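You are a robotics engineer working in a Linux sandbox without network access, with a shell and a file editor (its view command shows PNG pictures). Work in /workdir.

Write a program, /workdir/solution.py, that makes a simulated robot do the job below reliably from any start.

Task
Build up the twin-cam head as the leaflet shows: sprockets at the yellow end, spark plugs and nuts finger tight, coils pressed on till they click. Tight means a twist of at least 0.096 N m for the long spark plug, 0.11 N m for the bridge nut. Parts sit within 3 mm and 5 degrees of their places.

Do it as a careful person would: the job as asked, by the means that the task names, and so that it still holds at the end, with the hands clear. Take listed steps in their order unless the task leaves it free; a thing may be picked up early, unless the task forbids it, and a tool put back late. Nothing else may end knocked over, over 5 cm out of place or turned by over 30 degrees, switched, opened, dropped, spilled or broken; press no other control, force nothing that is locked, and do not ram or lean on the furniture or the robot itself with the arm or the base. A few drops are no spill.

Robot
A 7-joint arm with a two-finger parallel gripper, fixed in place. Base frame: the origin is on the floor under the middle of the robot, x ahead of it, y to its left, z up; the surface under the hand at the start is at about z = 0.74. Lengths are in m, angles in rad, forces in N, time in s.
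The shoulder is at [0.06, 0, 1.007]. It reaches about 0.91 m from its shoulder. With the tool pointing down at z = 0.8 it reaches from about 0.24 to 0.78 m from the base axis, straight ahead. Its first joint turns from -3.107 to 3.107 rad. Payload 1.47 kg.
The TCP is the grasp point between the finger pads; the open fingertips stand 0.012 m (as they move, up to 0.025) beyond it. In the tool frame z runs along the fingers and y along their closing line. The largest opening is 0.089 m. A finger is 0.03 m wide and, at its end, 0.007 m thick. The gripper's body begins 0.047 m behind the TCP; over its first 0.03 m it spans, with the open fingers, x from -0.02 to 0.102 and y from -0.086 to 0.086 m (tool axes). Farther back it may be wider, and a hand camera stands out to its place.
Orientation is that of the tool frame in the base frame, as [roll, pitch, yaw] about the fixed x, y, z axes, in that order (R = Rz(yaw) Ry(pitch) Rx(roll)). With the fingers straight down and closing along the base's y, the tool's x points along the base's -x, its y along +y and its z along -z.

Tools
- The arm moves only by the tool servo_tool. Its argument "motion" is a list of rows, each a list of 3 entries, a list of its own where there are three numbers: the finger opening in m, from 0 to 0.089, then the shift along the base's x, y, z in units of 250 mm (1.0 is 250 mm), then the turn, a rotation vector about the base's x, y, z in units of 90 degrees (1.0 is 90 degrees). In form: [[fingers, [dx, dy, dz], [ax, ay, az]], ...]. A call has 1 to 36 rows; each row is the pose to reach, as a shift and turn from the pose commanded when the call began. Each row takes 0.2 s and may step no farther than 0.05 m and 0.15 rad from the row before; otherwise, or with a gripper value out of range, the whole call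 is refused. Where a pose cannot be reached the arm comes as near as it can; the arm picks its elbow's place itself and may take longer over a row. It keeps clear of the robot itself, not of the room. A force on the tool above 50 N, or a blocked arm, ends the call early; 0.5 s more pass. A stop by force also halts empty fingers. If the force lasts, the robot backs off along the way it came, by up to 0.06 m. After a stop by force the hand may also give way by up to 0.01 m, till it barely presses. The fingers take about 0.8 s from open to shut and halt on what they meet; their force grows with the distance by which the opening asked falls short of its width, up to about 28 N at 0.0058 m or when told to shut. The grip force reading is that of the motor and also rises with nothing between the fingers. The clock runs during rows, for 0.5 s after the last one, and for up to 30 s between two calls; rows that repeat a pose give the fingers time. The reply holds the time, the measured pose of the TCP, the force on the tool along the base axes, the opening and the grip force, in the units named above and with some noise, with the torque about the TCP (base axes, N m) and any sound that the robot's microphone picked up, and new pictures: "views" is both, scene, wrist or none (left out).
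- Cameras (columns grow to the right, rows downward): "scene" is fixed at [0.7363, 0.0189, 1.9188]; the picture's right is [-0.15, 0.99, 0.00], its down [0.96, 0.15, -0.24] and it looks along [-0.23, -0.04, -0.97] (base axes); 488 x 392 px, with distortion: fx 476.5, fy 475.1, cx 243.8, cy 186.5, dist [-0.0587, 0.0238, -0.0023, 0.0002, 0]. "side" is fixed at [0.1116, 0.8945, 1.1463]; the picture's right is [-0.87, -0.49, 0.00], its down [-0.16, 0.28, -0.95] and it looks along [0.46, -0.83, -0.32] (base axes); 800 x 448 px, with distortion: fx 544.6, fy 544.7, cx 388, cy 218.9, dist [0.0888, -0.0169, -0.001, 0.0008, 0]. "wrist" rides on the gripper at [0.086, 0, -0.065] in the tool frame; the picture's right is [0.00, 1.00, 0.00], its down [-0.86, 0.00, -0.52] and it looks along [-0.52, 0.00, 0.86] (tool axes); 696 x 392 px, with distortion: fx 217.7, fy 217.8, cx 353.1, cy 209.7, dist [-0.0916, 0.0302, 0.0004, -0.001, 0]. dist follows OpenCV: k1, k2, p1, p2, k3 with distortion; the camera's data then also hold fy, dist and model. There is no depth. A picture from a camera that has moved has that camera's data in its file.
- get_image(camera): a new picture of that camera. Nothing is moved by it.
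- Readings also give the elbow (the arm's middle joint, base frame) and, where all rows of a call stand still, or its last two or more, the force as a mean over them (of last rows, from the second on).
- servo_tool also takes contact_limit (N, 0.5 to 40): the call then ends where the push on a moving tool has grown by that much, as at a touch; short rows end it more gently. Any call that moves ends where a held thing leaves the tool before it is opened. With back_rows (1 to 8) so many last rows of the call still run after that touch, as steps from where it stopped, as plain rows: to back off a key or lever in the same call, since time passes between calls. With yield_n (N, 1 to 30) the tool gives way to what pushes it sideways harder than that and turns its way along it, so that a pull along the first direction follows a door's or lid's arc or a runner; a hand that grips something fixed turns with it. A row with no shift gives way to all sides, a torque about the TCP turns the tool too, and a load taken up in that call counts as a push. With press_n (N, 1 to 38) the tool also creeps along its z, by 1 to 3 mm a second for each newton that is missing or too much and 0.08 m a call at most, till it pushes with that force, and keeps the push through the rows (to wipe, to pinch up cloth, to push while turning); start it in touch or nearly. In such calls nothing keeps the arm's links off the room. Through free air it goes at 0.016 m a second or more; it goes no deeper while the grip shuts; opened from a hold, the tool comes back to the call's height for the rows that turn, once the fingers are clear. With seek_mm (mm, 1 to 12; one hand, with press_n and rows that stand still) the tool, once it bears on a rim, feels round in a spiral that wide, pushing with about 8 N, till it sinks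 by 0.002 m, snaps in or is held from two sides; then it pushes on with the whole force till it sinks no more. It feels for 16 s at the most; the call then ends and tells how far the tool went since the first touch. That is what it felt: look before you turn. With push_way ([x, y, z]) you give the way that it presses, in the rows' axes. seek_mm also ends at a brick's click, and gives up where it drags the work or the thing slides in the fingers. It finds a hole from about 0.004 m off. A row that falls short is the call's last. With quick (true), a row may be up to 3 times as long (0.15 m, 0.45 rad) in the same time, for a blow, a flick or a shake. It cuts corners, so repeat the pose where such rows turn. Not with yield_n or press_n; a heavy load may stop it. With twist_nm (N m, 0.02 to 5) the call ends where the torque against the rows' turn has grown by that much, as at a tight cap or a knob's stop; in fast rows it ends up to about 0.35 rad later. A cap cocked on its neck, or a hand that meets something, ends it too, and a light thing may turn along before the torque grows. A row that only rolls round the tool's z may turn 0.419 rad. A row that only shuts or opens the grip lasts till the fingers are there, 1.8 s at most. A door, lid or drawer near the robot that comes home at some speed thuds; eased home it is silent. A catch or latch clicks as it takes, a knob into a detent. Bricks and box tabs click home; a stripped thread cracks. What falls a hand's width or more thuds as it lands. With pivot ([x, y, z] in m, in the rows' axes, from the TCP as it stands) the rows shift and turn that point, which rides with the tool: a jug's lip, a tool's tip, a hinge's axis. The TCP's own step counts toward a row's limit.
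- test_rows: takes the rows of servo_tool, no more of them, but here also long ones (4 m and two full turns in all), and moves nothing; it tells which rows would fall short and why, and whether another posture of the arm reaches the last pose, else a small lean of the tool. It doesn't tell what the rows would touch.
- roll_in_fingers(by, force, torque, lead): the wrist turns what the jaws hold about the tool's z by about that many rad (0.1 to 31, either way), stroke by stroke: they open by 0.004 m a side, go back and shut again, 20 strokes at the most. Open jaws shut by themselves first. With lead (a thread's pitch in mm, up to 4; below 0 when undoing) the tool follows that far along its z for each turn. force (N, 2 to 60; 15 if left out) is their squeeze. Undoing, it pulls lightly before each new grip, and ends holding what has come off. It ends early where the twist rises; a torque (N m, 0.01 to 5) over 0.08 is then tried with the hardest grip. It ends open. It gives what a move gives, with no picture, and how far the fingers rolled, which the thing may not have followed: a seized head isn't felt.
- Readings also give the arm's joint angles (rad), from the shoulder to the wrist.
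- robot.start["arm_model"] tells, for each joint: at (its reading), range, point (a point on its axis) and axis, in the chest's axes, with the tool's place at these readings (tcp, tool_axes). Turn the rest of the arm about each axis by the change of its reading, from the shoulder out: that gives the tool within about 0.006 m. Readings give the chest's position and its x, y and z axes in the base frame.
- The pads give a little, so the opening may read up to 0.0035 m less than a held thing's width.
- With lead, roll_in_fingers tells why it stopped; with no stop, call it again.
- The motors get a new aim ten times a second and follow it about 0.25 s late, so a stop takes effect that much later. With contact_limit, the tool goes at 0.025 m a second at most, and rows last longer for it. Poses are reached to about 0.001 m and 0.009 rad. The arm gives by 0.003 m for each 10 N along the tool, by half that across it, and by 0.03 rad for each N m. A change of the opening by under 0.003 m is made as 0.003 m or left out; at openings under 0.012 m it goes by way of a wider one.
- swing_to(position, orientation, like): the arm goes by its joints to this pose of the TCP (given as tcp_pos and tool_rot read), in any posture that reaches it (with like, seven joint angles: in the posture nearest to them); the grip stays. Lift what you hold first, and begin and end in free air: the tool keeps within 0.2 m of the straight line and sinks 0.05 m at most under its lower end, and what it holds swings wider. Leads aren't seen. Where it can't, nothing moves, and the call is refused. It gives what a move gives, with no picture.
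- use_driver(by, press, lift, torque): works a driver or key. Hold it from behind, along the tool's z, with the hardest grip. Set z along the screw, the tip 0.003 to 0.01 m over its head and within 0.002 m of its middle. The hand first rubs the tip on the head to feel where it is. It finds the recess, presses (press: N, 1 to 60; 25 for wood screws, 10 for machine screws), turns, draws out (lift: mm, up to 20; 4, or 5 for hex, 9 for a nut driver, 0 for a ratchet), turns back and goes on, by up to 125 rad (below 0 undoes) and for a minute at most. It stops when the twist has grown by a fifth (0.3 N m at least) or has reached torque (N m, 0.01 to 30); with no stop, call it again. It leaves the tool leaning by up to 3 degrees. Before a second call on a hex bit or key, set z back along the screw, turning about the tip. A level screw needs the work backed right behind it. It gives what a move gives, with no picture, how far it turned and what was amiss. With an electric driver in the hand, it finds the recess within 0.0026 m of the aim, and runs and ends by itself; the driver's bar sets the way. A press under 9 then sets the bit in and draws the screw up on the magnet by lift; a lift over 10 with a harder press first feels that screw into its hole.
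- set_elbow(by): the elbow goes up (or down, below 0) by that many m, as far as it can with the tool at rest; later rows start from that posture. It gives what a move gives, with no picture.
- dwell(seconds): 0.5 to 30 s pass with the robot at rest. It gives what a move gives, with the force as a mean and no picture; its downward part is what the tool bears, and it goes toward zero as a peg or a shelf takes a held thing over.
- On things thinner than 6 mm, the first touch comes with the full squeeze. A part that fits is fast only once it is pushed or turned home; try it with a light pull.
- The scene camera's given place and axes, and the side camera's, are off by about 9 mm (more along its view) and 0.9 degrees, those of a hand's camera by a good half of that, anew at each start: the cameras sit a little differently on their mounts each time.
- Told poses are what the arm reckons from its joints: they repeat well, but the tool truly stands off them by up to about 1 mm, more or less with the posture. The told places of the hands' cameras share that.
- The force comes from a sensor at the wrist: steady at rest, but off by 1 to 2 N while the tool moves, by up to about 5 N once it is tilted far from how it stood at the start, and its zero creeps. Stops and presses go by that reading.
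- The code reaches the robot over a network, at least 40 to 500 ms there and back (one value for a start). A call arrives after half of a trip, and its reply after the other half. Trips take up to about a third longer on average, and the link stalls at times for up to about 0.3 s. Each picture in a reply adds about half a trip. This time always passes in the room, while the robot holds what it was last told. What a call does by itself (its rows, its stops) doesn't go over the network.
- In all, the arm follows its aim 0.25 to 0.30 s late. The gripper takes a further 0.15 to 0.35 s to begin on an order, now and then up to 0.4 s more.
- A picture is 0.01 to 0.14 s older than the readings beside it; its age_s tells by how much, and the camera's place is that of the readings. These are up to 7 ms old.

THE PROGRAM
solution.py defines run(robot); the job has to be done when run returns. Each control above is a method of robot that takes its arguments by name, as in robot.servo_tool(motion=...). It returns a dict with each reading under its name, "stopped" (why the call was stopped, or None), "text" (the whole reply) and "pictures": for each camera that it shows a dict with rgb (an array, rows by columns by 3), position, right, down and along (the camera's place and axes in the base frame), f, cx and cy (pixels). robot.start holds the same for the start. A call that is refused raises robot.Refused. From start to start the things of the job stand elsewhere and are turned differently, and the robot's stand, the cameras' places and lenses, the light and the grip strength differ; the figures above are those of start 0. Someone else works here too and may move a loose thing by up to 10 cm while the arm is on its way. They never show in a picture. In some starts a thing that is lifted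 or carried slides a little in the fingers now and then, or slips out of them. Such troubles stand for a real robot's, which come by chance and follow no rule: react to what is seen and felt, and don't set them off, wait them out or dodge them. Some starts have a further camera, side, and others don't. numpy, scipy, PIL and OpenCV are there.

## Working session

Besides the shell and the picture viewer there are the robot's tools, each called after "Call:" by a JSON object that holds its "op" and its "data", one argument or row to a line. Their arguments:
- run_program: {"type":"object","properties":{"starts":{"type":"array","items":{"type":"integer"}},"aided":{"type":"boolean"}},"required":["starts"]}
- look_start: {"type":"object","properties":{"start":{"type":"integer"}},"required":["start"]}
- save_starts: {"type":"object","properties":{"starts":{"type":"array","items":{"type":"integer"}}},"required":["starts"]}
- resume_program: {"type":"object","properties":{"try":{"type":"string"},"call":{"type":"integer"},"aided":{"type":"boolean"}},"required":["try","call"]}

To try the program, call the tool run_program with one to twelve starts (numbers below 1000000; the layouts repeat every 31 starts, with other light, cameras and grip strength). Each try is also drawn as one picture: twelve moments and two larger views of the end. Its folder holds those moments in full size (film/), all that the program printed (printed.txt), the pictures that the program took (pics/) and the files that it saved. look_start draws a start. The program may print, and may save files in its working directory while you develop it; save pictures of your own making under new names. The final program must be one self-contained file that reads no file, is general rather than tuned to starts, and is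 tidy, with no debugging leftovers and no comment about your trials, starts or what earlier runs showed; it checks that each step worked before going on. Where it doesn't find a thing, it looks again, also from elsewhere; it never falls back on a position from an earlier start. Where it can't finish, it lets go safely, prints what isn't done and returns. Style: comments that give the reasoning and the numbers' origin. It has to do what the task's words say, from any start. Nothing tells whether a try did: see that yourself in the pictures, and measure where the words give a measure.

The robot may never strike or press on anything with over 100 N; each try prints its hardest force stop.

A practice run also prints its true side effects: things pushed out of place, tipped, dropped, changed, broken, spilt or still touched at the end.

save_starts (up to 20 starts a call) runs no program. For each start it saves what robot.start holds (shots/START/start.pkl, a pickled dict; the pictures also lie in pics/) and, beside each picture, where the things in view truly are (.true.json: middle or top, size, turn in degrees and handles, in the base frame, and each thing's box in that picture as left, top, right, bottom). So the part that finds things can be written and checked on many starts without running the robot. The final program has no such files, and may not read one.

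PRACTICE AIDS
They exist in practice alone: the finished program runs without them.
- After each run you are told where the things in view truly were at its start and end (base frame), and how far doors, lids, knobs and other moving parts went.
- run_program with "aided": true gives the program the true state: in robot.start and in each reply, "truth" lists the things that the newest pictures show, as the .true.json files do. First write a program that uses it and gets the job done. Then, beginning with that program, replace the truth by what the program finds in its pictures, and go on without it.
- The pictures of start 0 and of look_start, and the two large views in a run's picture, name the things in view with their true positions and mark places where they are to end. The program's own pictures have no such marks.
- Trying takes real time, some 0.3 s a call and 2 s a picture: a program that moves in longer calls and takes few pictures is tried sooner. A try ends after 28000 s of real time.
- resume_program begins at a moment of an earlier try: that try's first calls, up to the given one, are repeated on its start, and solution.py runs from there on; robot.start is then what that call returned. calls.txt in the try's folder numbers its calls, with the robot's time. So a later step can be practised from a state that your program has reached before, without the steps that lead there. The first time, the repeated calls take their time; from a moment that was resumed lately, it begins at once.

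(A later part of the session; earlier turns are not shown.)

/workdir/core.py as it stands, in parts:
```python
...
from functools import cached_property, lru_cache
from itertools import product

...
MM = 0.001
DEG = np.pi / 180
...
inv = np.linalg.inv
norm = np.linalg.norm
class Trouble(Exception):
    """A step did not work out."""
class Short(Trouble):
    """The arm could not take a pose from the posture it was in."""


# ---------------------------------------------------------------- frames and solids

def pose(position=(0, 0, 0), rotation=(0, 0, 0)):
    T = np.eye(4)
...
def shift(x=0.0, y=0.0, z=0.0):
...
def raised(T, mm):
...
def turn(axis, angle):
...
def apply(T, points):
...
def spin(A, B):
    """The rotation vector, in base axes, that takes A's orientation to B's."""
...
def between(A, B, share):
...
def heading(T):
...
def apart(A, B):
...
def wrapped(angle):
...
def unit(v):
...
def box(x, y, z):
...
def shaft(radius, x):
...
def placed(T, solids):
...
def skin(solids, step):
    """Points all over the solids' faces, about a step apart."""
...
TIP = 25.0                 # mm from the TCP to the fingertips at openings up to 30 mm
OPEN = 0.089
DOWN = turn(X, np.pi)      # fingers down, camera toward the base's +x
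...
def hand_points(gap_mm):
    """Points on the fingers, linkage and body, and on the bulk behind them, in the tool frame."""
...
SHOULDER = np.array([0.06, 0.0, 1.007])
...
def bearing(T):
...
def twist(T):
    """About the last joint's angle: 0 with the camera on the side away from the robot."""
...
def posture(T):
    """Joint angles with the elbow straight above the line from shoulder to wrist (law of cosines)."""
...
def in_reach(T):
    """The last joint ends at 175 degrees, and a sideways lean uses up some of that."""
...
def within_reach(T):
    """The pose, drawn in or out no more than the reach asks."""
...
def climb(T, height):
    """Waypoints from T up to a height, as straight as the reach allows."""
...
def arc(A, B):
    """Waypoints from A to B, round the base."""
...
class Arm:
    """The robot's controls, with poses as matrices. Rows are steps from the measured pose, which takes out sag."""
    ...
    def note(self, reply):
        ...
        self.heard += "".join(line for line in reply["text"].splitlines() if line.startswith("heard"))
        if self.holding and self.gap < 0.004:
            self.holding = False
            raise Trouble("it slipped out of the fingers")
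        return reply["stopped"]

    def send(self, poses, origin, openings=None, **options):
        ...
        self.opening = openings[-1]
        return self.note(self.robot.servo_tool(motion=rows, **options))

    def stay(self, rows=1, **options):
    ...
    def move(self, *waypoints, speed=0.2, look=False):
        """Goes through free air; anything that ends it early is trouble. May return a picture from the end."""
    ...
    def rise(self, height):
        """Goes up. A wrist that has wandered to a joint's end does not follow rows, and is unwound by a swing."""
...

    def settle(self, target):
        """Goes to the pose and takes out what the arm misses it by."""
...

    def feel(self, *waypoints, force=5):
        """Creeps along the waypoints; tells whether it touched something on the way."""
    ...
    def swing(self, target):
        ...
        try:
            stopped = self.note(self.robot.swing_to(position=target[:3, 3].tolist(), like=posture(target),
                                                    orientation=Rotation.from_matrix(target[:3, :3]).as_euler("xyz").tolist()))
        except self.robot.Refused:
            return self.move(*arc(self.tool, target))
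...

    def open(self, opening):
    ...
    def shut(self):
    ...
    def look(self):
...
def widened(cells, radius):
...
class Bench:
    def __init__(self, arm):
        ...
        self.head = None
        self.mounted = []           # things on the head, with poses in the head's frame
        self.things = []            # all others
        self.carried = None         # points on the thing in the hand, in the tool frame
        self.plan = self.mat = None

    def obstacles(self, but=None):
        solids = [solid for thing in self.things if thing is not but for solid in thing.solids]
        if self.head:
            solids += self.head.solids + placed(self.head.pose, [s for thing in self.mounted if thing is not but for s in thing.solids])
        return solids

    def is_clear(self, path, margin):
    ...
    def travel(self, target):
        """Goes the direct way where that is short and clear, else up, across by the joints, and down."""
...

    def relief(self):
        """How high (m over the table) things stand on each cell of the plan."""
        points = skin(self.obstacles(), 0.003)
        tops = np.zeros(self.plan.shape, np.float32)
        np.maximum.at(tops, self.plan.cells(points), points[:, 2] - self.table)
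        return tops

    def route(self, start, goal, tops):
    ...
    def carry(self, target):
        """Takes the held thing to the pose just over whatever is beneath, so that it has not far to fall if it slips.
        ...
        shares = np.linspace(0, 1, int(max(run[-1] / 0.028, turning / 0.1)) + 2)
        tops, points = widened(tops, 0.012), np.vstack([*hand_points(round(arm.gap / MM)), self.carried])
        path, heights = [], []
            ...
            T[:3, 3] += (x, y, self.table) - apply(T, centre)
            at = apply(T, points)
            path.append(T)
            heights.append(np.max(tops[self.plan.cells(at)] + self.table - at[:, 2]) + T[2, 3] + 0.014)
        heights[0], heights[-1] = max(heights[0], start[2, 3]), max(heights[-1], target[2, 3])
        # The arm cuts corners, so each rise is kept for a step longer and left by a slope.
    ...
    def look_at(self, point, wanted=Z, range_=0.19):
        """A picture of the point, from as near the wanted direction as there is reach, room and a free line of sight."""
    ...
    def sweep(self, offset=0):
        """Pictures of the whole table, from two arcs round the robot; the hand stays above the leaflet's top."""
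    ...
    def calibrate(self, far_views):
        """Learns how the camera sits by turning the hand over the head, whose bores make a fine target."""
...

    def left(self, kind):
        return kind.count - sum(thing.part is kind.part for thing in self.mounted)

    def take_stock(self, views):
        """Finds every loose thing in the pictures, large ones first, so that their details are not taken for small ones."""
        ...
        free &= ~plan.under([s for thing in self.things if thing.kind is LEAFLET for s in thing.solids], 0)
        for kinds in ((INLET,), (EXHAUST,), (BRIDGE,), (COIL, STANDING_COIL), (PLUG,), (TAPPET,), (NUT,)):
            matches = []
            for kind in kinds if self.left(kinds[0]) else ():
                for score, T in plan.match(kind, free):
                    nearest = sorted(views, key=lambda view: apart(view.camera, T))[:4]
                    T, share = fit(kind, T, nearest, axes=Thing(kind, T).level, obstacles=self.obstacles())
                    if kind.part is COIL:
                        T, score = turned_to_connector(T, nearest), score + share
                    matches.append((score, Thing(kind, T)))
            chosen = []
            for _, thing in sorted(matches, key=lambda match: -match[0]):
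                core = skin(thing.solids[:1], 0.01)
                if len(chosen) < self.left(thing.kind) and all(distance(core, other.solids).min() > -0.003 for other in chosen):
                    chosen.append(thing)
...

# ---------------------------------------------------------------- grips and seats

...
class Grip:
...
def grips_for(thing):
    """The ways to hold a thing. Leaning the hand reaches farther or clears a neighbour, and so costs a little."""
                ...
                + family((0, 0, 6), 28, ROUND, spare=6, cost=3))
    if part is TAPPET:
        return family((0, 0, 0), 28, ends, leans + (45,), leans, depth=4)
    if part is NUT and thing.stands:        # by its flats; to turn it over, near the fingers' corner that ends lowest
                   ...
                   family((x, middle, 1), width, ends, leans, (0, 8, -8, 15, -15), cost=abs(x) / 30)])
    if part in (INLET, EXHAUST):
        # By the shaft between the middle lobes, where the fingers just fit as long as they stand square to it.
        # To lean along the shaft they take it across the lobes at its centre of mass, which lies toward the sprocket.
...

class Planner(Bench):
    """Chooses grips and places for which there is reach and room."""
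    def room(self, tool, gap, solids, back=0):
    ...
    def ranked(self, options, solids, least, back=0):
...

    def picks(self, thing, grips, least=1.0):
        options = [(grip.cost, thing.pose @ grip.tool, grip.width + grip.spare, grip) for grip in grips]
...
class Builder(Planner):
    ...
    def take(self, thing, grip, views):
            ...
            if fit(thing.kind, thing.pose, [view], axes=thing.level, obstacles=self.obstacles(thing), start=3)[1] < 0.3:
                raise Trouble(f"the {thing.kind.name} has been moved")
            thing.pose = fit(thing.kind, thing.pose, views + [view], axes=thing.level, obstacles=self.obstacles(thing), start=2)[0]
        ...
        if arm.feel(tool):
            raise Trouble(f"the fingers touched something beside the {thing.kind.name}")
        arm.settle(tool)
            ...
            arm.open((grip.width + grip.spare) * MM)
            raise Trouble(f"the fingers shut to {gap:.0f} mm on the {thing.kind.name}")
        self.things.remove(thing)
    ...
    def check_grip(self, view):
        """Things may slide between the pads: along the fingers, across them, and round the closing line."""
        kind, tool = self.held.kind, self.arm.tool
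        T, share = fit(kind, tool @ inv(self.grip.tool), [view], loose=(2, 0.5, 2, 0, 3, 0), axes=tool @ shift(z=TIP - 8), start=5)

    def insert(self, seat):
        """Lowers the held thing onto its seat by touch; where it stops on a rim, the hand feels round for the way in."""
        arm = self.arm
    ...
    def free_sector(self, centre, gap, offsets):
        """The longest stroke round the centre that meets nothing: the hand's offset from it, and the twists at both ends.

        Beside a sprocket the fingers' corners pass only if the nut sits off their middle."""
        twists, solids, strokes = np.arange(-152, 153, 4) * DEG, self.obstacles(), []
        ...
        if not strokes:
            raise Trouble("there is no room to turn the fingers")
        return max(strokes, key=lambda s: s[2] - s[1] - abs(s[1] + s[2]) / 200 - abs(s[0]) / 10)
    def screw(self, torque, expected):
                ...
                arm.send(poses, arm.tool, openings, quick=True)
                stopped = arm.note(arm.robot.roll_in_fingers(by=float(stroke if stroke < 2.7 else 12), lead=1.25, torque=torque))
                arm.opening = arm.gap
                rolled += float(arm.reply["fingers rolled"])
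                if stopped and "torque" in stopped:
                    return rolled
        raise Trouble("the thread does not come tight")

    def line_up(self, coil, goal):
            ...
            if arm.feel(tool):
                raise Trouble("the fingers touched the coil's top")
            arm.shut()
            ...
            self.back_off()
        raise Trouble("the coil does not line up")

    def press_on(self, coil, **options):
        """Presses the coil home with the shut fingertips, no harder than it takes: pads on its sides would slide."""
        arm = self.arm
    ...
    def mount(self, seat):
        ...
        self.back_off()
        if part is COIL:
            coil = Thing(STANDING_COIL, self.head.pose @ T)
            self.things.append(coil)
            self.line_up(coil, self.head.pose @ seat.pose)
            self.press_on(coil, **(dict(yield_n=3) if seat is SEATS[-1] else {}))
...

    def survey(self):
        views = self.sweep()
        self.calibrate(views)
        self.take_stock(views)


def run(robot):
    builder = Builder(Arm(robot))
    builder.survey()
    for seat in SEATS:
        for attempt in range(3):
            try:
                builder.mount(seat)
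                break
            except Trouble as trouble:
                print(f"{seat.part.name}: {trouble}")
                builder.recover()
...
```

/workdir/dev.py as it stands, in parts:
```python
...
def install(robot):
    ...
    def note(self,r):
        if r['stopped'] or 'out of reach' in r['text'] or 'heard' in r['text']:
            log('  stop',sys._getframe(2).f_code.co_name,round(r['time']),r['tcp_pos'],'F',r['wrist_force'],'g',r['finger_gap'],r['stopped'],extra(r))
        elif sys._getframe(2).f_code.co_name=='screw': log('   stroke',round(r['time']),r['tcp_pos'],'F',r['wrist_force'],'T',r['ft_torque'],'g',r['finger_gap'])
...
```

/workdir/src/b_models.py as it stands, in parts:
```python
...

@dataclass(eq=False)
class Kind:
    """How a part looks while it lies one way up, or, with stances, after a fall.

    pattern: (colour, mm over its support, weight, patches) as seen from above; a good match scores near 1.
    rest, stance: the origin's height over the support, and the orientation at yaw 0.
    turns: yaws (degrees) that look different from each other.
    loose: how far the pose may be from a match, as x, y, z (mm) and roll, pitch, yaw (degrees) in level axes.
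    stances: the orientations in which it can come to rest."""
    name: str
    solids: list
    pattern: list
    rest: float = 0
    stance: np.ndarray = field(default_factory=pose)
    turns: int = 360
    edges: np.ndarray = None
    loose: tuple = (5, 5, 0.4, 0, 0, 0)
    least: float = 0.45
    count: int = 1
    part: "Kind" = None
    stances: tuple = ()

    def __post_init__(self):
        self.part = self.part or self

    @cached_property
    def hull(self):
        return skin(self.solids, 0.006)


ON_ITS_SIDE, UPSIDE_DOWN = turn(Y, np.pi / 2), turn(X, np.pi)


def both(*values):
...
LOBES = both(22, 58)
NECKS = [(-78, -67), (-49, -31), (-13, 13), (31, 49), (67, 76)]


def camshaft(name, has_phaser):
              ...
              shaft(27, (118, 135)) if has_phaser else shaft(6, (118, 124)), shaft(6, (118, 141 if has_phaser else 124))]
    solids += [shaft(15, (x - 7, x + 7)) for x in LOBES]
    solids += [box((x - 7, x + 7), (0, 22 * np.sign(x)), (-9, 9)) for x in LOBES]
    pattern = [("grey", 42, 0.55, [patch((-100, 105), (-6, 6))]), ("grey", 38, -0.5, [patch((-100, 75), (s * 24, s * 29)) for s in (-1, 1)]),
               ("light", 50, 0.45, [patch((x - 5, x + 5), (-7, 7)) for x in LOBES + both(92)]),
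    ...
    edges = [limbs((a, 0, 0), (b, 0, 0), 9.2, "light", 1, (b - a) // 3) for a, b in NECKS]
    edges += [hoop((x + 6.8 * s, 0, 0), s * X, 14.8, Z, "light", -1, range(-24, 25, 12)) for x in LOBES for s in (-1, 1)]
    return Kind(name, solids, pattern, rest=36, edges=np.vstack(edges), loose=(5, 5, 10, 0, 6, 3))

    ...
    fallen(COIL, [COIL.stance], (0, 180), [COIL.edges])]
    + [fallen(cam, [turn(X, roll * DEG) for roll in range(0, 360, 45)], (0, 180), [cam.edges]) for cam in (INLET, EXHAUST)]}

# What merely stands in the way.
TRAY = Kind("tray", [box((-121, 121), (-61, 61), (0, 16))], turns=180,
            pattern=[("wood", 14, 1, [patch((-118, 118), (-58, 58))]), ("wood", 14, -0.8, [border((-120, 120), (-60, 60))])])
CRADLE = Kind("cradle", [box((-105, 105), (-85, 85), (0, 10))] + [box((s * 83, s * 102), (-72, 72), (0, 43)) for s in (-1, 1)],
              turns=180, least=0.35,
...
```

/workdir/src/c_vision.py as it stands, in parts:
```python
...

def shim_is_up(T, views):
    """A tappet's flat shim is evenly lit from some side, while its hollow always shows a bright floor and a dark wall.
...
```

View /workdir/v/a.png

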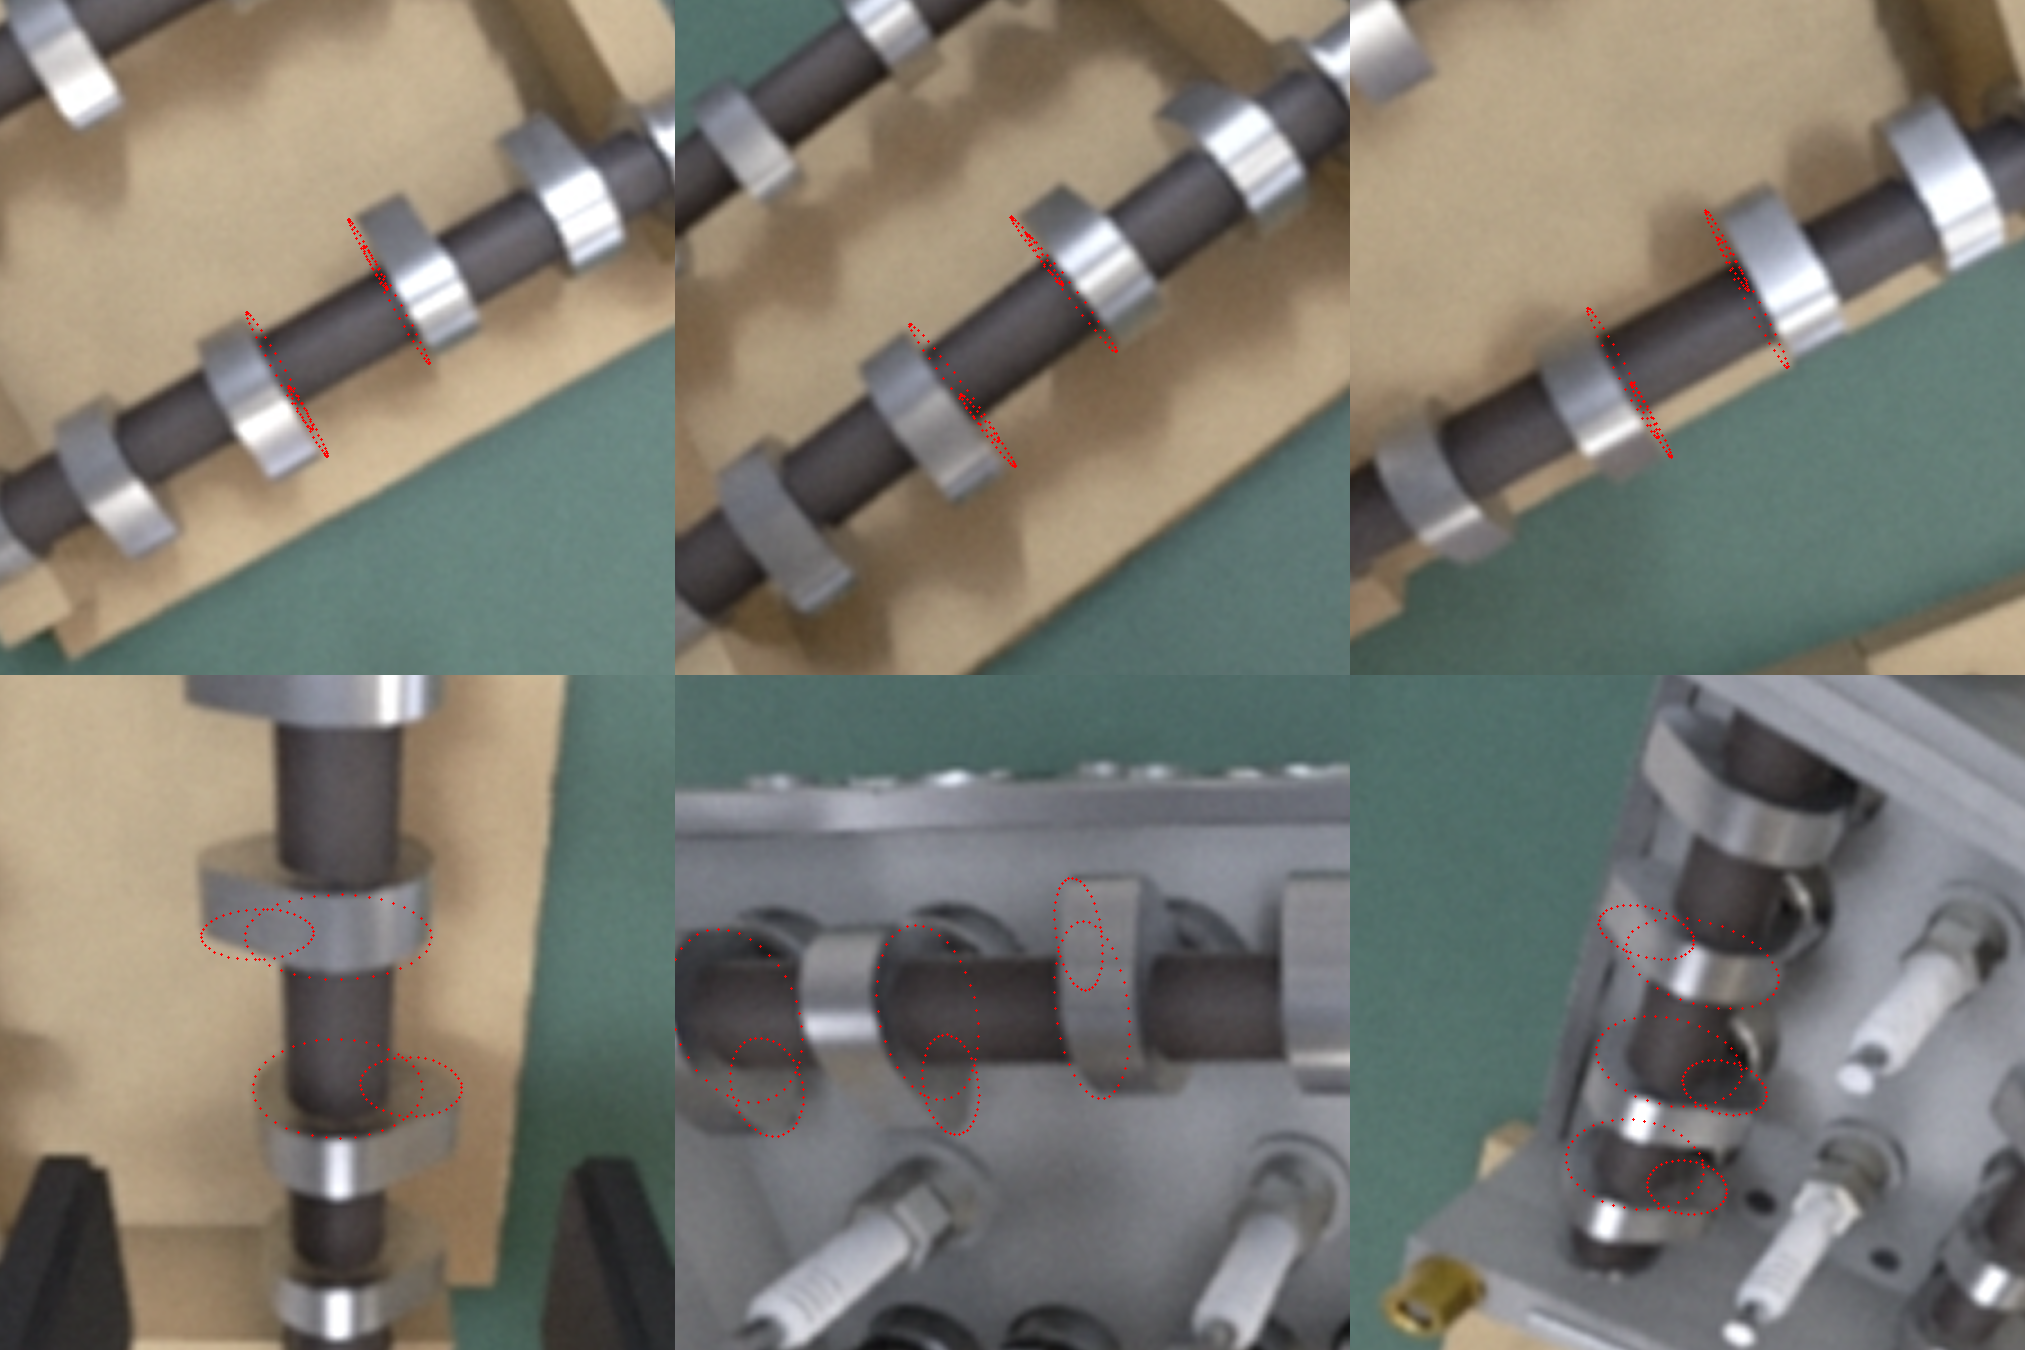

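```bash
cd /workdir && cp -r src src_017 && python3 - <<'E'
import re
p='src/b_models.py'; s=open(p).read()
s=s.replace('''NECKS = [(-78, -67), (-49, -31), (-13, 13), (31, 49), (67, 76)]
''','''NECKS = [(-78, -67), (-49, -31), (-13, 13), (31, 49), (67, 76)]
LOBE_CIRCLES = [(x, y, radius) for x in LOBES for y, radius in ((0, 15), (14.5 * np.sign(x), 7.5))]
''')
s=s.replace('''    solids += [shaft(15, (x - 7, x + 7)) for x in LOBES]
    solids += [box((x - 7, x + 7), (0, 22 * np.sign(x)), (-9, 9)) for x in LOBES]
''','''    solids += [placed(shift(x, y), [shaft(radius, (-7, 7))])[0] for x, y, radius in LOBE_CIRCLES]
''')
s=s.replace('''    edges += [hoop((x + 6.8 * s, 0, 0), s * X, 14.8, Z, "light", -1, range(-24, 25, 12)) for x in LOBES for s in (-1, 1)]
''','''    edges += [hoop((x + 6.8 * s, 0, 0), s * X, 14.8, Z, "light", -1, range(-24, 25, 12)) for x in LOBES for s in (-1, 1)]
''')
s=s.replace('''    + [fallen(cam, [turn(X, roll * DEG) for roll in range(0, 360, 45)], (0, 180), [cam.edges]) for cam in (INLET, EXHAUST)]}
''','''    + [fallen(cam, [turn(X, roll * DEG) for roll in range(0, 360, 45)], (0, 180),
              [limbs((a, 0, 0), (b, 0, 0), 9.2, "light", 1, (b - a) // 5) for a, b in NECKS]
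              + [limbs((x - 5, y, 0), (x + 5, y, 0), radius, "grey", 0, 5) for x, y, radius in LOBE_CIRCLES]
              + [hoop((x + 6.8 * s, 0, 0), s * X, 14.8, Z, "light", 0, range(0, 360, 30)) for x in LOBES for s in (-1, 1)])
       for cam in (INLET, EXHAUST)]}
''')
s=s.replace('''@dataclass(eq=False)
class Thing:
    kind: Kind
    pose: np.ndarray
''','''@dataclass(eq=False)
class Seat:
    """A place on the head. turns are the yaws that the thing may go on at; entry is how far (mm) it sinks
    from the first touch it can make; release is by how many mm the fingers open to leave it."""
    part: Kind
    pose: np.ndarray
    turns: tuple
    entry: float
    release: float


# In the leaflet's order. Heights over the deck follow from the sizes: the plug as it stands on its thread,
# the nut on the stud's tip, the coil as it hangs loose on the plug.
SEATS = ([Seat(PLUG, shift(*at, 33), ROUND, 38, 8) for at in WELLS]
         + [Seat(TAPPET, shift(*at, -1), ROUND, 14, 7) for at in BORES]
         + [Seat(INLET, shift(0, -45, 27), (0,), 14, 8), Seat(EXHAUST, shift(0, 45, 27), (0,), 14, 8)]
         + [Seat(BRIDGE, shift(x, 0, 38.5) @ turn(Z, np.pi / 2), (0, 180), 33, 6) for x in both(92)]
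         + [Seat(NUT, shift(*at, 63.2), ROUND, 3, 8) for at in STUDS]
         + [Seat(COIL, shift(*at, 74.5) @ turn(Z, -np.pi / 2), ROUND, 42, 12) for at in WELLS])
PITCH = 1.25                # mm, of both threads
# The twist to stop at (N m: half as much again as is asked, to allow for the sensor), and the thread's length in turns.
THREADS = {PLUG: (0.15, 4), NUT: (0.17, 6)}


@dataclass(eq=False)
class Thing:
    kind: Kind
    pose: np.ndarray
    seat: Seat = None           # once it is on the head
    rolled: float = 0.0         # rad that it has been screwed down
    has_clicked: bool = False
    tried: list = field(default_factory=list)       # tool poses that it has been gripped at
''')
open(p,'w').write(s)

p='src/c_vision.py'; s=open(p).read()
i=s.index('def shim_is_up')
s=s[:i]+'''def turned_to_shim(T, views):
    """A tappet's pose with z toward its shim, which is evenly lit from some side; the hollow always shows floor and wall.

    Between the darkest and the brightest twentieth there is a fifth at most on a shim, and two fifths in a hollow."""
    def unevenness(T):
        face = apply(T @ shift(z=13), np.pad(disc(9.5), ((0, 0), (0, 1))))
        levels = [np.percentile(view.colour("light", view.project(face)[None]), (5, 95))
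                  for view in views if unit(view.camera[:3, 3] - T[:3, 3]) @ T[:3, 2] > 0.3]
        return min([(high - low) / (high + 0.1) for low, high in levels], default=0.33)

    return min(T, T @ UPSIDE_DOWN, key=unevenness)
'''
open(p,'w').write(s)

p='src/a_geometry.py'; s=open(p).read()
s=s.replace('''    """The arm could not take a pose from the posture it was in."""
''','''    """The arm could not take a pose from the posture it was in."""


class Missing(Exception):
    """A thing is nowhere to be seen."""
''')
open(p,'w').write(s)

p='src/d_arm.py'; s=open(p).read()
s=s.replace('''        if self.holding and self.gap < 0.004:
            self.holding = False
            raise Trouble("it slipped out of the fingers")
        return reply["stopped"]
''','''        if self.holding and (self.gap < 0.004 or "left the tool" in reply["text"]):
            self.holding = False
            raise Trouble("it slipped out of the fingers")
        return reply["stopped"]

    def call(self, control, **arguments):
        """Returns why the call was stopped, if it was."""
        try:
            return self.note(getattr(self.robot, control)(**arguments))
        except self.robot.Refused as refusal:
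            raise Short(str(refusal)) from None
''')
s=s.replace('''        return self.note(self.robot.servo_tool(motion=rows, **options))''','''        return self.call("servo_tool", motion=rows, **options)''')
s=s.replace('''            stopped = self.note(self.robot.swing_to(position=target[:3, 3].tolist(), like=posture(target),
                                                    orientation=Rotation.from_matrix(target[:3, :3]).as_euler("xyz").tolist()))
        except self.robot.Refused:''','''            stopped = self.call("swing_to", position=target[:3, 3].tolist(), like=posture(target),
                                orientation=Rotation.from_matrix(target[:3, :3]).as_euler("xyz").tolist())
        except Short:''')
s=s.replace('''    def settle(self, target):''','''    def back_off(self):
        """Draws the fingers back along themselves, and then up."""
        clear = within_reach(self.tool @ shift(z=-30))
        with suppress(Short):
            self.move(*climb(clear, self.tool[2, 3] + 0.07), speed=0.12)

    def settle(self, target):''')
open(p,'w').write(s)

p='src/e_bench.py'; s=open(p).read()
s=s.replace('''        self.mounted = []           # things on the head, with poses in the head's frame
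        self.things = []            # all others
''','''        self.things = []            # all but the head and the thing in the hand
''')
s=s.replace('''        solids = [solid for thing in self.things if thing is not but for solid in thing.solids]
        if self.head:
            solids += self.head.solids + placed(self.head.pose, [s for thing in self.mounted if thing is not but for s in thing.solids])
        return solids
''','''        return [solid for thing in self.things + [self.head] if thing not in (but, None) for solid in thing.solids]

    def loose(self, part):
        return [thing for thing in self.things if thing.part is part and not thing.seat]

    def on(self, seat):
        return next((thing for thing in self.things if thing.seat is seat), None)
''')
s=s.replace('''    def relief(self):
        """How high (m over the table) things stand on each cell of the plan."""
        points = skin(self.obstacles(), 0.003)
        tops = np.zeros(self.plan.shape, np.float32)
        np.maximum.at(tops, self.plan.cells(points), points[:, 2] - self.table)
        return tops
''','''    def relief(self, but=None):
        """How high (m over the table) things stand on each cell of the plan."""
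        points = skin(self.obstacles(but), 0.003)
        tops = np.zeros(self.plan.shape, np.float32)
        np.maximum.at(tops, self.plan.cells(points), points[:, 2] - self.table)
        return widened(tops, Plan.CELL)

    def sunk(self, points, tops):
        """By how much the points would have to rise to rest on the relief."""
        return np.max(tops[self.plan.cells(points)] + self.table - points[:, 2])
''')
s=s.replace('''        tops, points = widened(tops, 0.012), np.vstack''','''        tops, points = widened(tops, 0.01), np.vstack''')
s=s.replace('''            at = apply(T, points)
            path.append(T)
            heights.append(np.max(tops[self.plan.cells(at)] + self.table - at[:, 2]) + T[2, 3] + 0.014)
''','''            path.append(T)
            heights.append(T[2, 3] + self.sunk(apply(T, points), tops) + 0.014)
''')
s=s.replace('''    def left(self, kind):
        return kind.count - sum(thing.part is kind.part for thing in self.mounted)

''','')
s=s.replace('''        for kinds in ((INLET,), (EXHAUST,), (BRIDGE,), (COIL, STANDING_COIL), (PLUG,), (TAPPET,), (NUT,)):
            matches = []
            for kind in kinds if self.left(kinds[0]) else ():
''','''        for part, kinds in LOOKS.items():
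            matches = []
            for kind in kinds:
''')
s=s.replace('''                    if kind.part is COIL:
                        T, score = turned_to_connector(T, nearest), score + share
                    matches.append((score, Thing(kind, T)))
''','''                    if part is COIL:
                        T = turned_to_connector(T, nearest)
                    matches.append((score + share * (len(kinds) > 1), Thing(kind, T)))
''')
s=s.replace('''len(chosen) < self.left(thing.kind)''','''len(chosen) < part.count''')
s=s.rstrip('\n')+'''

    def survey(self):
        """Where something is not found in the first round of pictures, more are taken from in between."""
        views = []
        for offset in (0, 14, -7):
            with suppress(Trouble):
                views += self.sweep(offset)
                if self.plan is None:
                    self.calibrate(views)
                self.take_stock(views)
                if offset or all(len(self.loose(part)) == part.count for part in LOOKS):
                    return
        raise Missing("the head was not found")
'''
open(p,'w').write(s)
E
cat > src/e_finder.py <<'E'


# ---------------------------------------------------------------- looking closely, and looking again

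class Finder(Bench):
    def __init__(self, arm):
        super().__init__(arm)
        self.overview = None        # of the head, as it was after the last finished step

    def is_over_head(self, thing):
        return np.all(np.abs((inv(self.head.pose) @ thing.pose)[:2, 3]) < (0.105, 0.085))

    def look_over(self):
        """A picture of the whole head; it shows too whether the work has nudged it."""
        view = self.look_at(self.head.pose[:3, 3], range_=0.24)
        T, share = fit(HEAD, self.head.pose, [view], loose=(2, 2, 0.3, 0, 0, 1), obstacles=self.obstacles(self.head), start=3)
        if share > 0.6 and np.abs(apply(T, HEAD.hull) - apply(self.head.pose, HEAD.hull)).max() > 0.0015:
            for thing in self.things:
                if thing.seat:
                    thing.pose = T @ inv(self.head.pose) @ thing.pose
            self.head.pose = T
        return view

    def look_round(self, thing, angles):
        """Pictures from 35 degrees off the vertical, at these angles from the thing's length."""
        range_ = 0.15 + 0.25 * np.ptp(thing.part.hull, axis=0).max()
        first = bearing(thing.pose) if thing.stands else heading(thing.level)
        return [self.look_at(thing.pose[:3, 3], turn(Z, first + angle * DEG)[:3, :3] @ (0.7, 0, 1), range_) for angle in angles]

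    def matched(self, guess, thing, views, start, loose=None):
        """How well the thing's edges match once a guess of it has been moved onto them, and the guess after that."""
        T, share = fit(guess.kind, guess.pose, views, loose, guess.level, self.obstacles(thing), start=start)
        return share, Thing(guess.kind, T)

    def adopt(self, thing, found, views):
        """Takes over what was found; which way a coil's connector points is then made out from its head."""
        thing.kind, thing.pose = found.kind, found.pose
        if thing.part is COIL:
            thing.pose = turned_to_connector(thing.pose, views)
            if thing.stands:
                thing.kind = STANDING_COIL
                for start in (4, 2):
                    thing.pose = self.matched(thing, thing, views, start, (3, 3, 3, 1, 1, 10))[1].pose

    def locate(self, thing):
        """Finds the thing anew, as somebody may have moved it, and returns the close pictures."""
        views = [self.look_at(thing.pose[:3, 3], range_=0.22 if thing.part in (INLET, EXHAUST) else 0.18)]
        if not thing.kind.stances:
            if thing.kind.loose[2] > 1:     # it may lie on something: look from both sides for its height and slope
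                views += self.look_round(thing, (90, -90))
            share, found = self.matched(thing, thing, views, 8)
            if share > 0.6:
                self.adopt(thing, found, views)
                return views
        return self.examine(thing, views)

    def rested(self, thing, tops):
        """The thing lowered onto what is beneath it, at the slope that lets it sink deepest."""
        slopes = (0,) if thing.stands else np.arange(-30, 31, 3) * DEG
        poses = [thing.level @ turn(Y, slope) @ inv(thing.level) @ thing.pose for slope in slopes]
        poses = [raised(T, self.sunk(apply(T, thing.part.hull), tops) / MM) for T in poses]
        return Thing(thing.kind, min(poses, key=lambda T: T[2, 3]))

    def examine(self, thing, views, is_known=True):
        """Looks at the thing from all round, and tries every way in which it may have come to rest.

        Where it is known or seated, it gets some credit. Edges that are not the thing's match by 0.37 at the most."""
        part, kind, place = thing.part, FALLEN[thing.part], thing
        if not self.is_over_head(thing):
            place = next((seen for seen in self.sightings(part, views[:1], thing) if apart(seen.pose, thing.pose) < 0.04), thing)
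        views = views + self.look_round(place, (30, 150, -90)[len(views) // 3:])
        tops = self.relief(thing)
        guesses = [(0, self.rested(Thing(kind, pose(place.pose[:3, 3], Z * heading(place.level)) @ stance), tops))
                   for stance in kind.stances]
        guesses += [(0.1, thing)] * is_known
        guesses += [(0.1, Thing(kind, self.head.pose @ seat.pose)) for seat in self.free_seats(part)
                    if norm((self.head.pose @ seat.pose - thing.pose)[:2, 3]) < 0.02]
        share, found, credit = max(((*self.matched(guess, thing, views, 8), credit) for credit, guess in guesses),
                                   key=lambda result: result[0] + result[2])
        if share + credit < 0.45 or any(apart(found.pose, other.pose) < 0.008 for other in self.things
                                        if other.part is part and other is not thing):
            raise Trouble(f"the {part.name} is not where it was expected")
        if part in (TAPPET, NUT, BRIDGE) and found.level[2, 2] > 0.97:
            found = self.flattened(found, thing, views, share, tops)
        if part is TAPPET and (found.stands or not is_known):
            found.pose = turned_to_shim(found.pose, views)
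        elif part is TAPPET and found.axis @ thing.axis < 0:
            found.pose = found.pose @ UPSIDE_DOWN
        self.adopt(thing, found, views)
        thing.seat = next((seat for seat in self.free_seats(part) if self.sits(thing, seat)), None)
        return views

    def flattened(self, found, thing, views, share, tops):
        """Short edges tell a tilt only to some 7 degrees, so a thing that matches about as well on a face stands on it."""
        if found.part is not BRIDGE and not found.stands:
            return found
        level = found.level
        flat = Thing(found.kind, pose(level[:3, 3], Z * heading(level)) @ inv(level) @ found.pose)
        depth = self.sunk(apply(flat.pose, flat.part.hull), 0 * tops)
        is_on_table = depth > -0.004
        flat.kind = replace(flat.kind, loose=(5, 5, 0.4 if is_on_table else 3, 0, 0, 3 * (found.part is BRIDGE)))
        flat.pose = raised(flat.pose, is_on_table * depth / MM)
        flat_share, flat = self.matched(flat, thing, views, 3)
        return flat if flat_share > share - 0.1 else found

    def free_seats(self, part):
        return [seat for seat in SEATS if seat.part is part and not self.on(seat)]

    def sits(self, thing, seat):
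        """Its bore, studs or bearings hold a thing to its place, so this need only tell seated from not seated."""
        goal = self.head.pose @ seat.pose
        off = min(norm(spin(thing.pose, goal @ turn(Z, angle * DEG))) for angle in seat.turns)
        return apart(thing.pose, goal) < 0.003 and off < 15 * DEG

    def sightings(self, part, views, but=None):
        """What looks like the part and is not known as something else, the best match first."""
        centres = np.array([view.camera[:2, 3] for view in views])
        plan = Plan(views, self.table, centres.min(0) - 0.4, centres.max(0) + 0.4)
        known = [solid for thing in self.things + [self.head] if thing is not but and thing.kind not in (TRAY, CRADLE, RACK)
                 for solid in thing.solids]
        free = (widened(np.uint8(self.mat), 0.02)[self.plan.cells(plan.grid)] > 0) & ~plan.under(known, 0.002)
        matches = [(score, Thing(kind, T)) for kind in LOOKS[part]
                   for score, T in plan.match(replace(kind, least=0.6 * kind.least), free, most=4)]
        return [thing for _, thing in sorted(matches, key=lambda match: -match[0])]

    def changes(self, part):
        """What has come onto the head since its last overview: grey on grey shows only against the older picture."""
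        centre, view = self.head.pose[:2, 3], self.look_over()
        plans = [Plan([v], self.table, centre - 0.16, centre + 0.16) for v in (self.overview, view)]
        change = 0
        for colour in ("light", "blue"):
            old, new = (np.log(plan.layer(colour, DECK) + 0.05) for plan in plans)
            new -= np.median(new - old)
            change = np.maximum(change, np.maximum(new - widened(old, Plan.CELL), -widened(-old, Plan.CELL) - new))
        labels, count = ndimage.label(widened(np.uint8(change > 0.2), 0.004))
        blobs = sorted((plans[0].grid[labels == i + 1] for i in range(count)), key=len, reverse=True)
        tops, things = self.relief(), []
        for blob in blobs[:3]:
            middle, (length, width), angle = cv2.minAreaRect(np.float32(blob / MM))
            # The blob lies where the line of sight meets the deck; the thing, where that line comes down on something.
            ray = np.linspace(view.camera[:3, 3], (*np.multiply(middle, MM), self.table + DECK * MM), 120)
            ray = np.vstack([ray, ray[1:] + ray[-1] - ray[0]])
            point = ray[np.argmax(ray[:, 2] < self.table + tops[self.plan.cells(ray)] + 0.01)]
            things += [Thing(FALLEN[part], pose(point, Z * (angle + 90 * (width > length)) * DEG) @ FALLEN[part].stances[0])]
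        return things

    def suspects(self, part, last):
        """Where a missing thing may be, in rounds from the likeliest place on."""
        if last and self.is_over_head(last):
            yield [self.rested(last, self.relief())]
            yield self.changes(part)
        if last:
            yield self.sightings(part, [self.look_at(np.r_[last.pose[:2, 3], self.table], range_=0.33)])
        yield self.changes(part)
        yield self.sightings(part, self.sweep())
        corners = [apply(self.head.pose, np.array([x, y, -DECK]) * MM) for x, y in product(both(130), both(110))]
        yield self.sightings(part, [self.look_at(at, unit(at - self.head.pose[:3, 3]) + 1.5 * Z, 0.28) for at in corners])
        yield self.sightings(part, self.sweep(14))

    def search(self, part, last=None):
        """Looks for a missing thing, given how it was last seen; tells whether it turned up."""
        rejected = []
        for suspects in self.suspects(part, last):
            for thing in [thing for thing in suspects if all(apart(thing.pose, T) > 0.008 for T in rejected)][:3]:
                rejected.append(thing.pose)
                self.things.append(thing)
                with suppress(Trouble):
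                    self.examine(thing, [self.look_at(thing.pose[:3, 3], range_=0.2)], is_known=False)
                    return True
                self.things.remove(thing)
        return False
E
python3 - <<'E'
p='/workdir/src/f_grips.py'; s=open(p).read()
i=s.index('@dataclass(eq=False)\nclass Seat'); j=s.index('class Planner')
s=s[:i]+s[j:]
s=s.replace('grips and seats','grips').replace('class Planner(Bench)','class Planner(Finder)')
a=s.index('    if part is TAPPET:\n'); b=s.index('    if part in (INLET, EXHAUST):\n        # By')
s=s[:a]+'''    if part is TAPPET:                      # across its round, or else by its ends, only to get it into the open
        return family((0, 0, 0), 28, ends, leans + (45,), leans, depth=4) + family((0, 0, 0), 26, (90, -90), leans)
    if part is NUT and thing.stands:        # to turn it over, near the fingers' corner that ends lowest
        return (family((0, 0, -1), 14, ROUND, mounts=right_way_up)
                + family((0, 0, -3), 14 if right_way_up else 16, ROUND, (0, 15, 30, 45), off=10, cost=0.5)
                + family((0, 0, -3), 14 if right_way_up else 16, ROUND, (-15, -30), off=-10, cost=1))
    if part is NUT:
        return [grip for off, pitches in ((10, (0, 15, 30)), (-10, (0, -15)), (0, (0,))) for yaws, width in ((ends, 16), ((90, -90), 12))
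                for grip in family((0, 0, -4), width, yaws, pitches, (0, 10, -10), off=off)]
    if part is PLUG and thing.stands:       # by the ceramic
        return (family((0, 0, 1), 11, ROUND, spare=12, mounts=True)
                + family((0, 0, 6), 11, ROUND, leans[1:], spare=12, cost=2, mounts=True))
    if part is BRIDGE and thing.stands:     # on its end, from the side that is to come up
        return family((0, 0, 4), 18, ends, (45, -45, 52, -52), frame=pose())
    if part is BRIDGE:
        middle, width = (1.5 * level[2, 1], 25) if abs(level[2, 2]) < 0.5 else (0, 18)
        return ([grip for x in (0, -20, 20) for grip in
                 family((x, middle, -1), width, ends, (0, 15, -15, 30), cost=abs(x) / 30, mounts=right_way_up)]
                + [grip for x in (0, -25, 25, -45, 45) for grip in
                   family((x, middle, 4), width, ends, leans + (45, -45, 38, -38), cost=abs(x) / 30)])
'''+s[b:]
i=s.index('    def picks(self')
s=s[:i]+'''    def picks(self, thing, grips):
        """The grips that the thing can be taken in where it lies; one like a grip that has been tried comes later."""
        tools = [thing.pose @ grip.tool for grip in grips]
        options = [(grip.cost + sum(apart(tool, T) < 0.01 and norm(spin(tool, T)) < 0.3 for T in thing.tried),
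                    tool, grip.width + grip.spare, grip) for grip, tool in zip(grips, tools)]
        return self.ranked(options, self.obstacles(thing) + thing.solids, 1, back=60)

    def way_onto(self, seat, grip, thing=None):
        """The best of the seat's equal poses for a thing held in this grip."""
        poses = [seat.pose @ turn(Z, angle * DEG) for angle in seat.turns]
        options = [(norm(spin(T, seat.pose)) * (1 if seat.part is COIL else 0), self.head.pose @ T @ grip.tool,
                    grip.width + seat.release, self.head.pose @ T) for T in poses]
        options = [option for option in options if in_reach(raised(option[1], seat.entry + 12))]
        return next(self.ranked(options, self.obstacles(thing), -2.5, back=40), None)

    def mounting_grip(self, thing, seat):
        grips = [grip for grip in grips_for(thing) if grip.mounts]
        return next((grip for grip in self.picks(thing, grips) if self.way_onto(seat, grip, thing) is not None), None)

    def righting(self, thing, grip):
        """How to hold the thing for setting it down: its pose over the table, and the angle still missing to upright.

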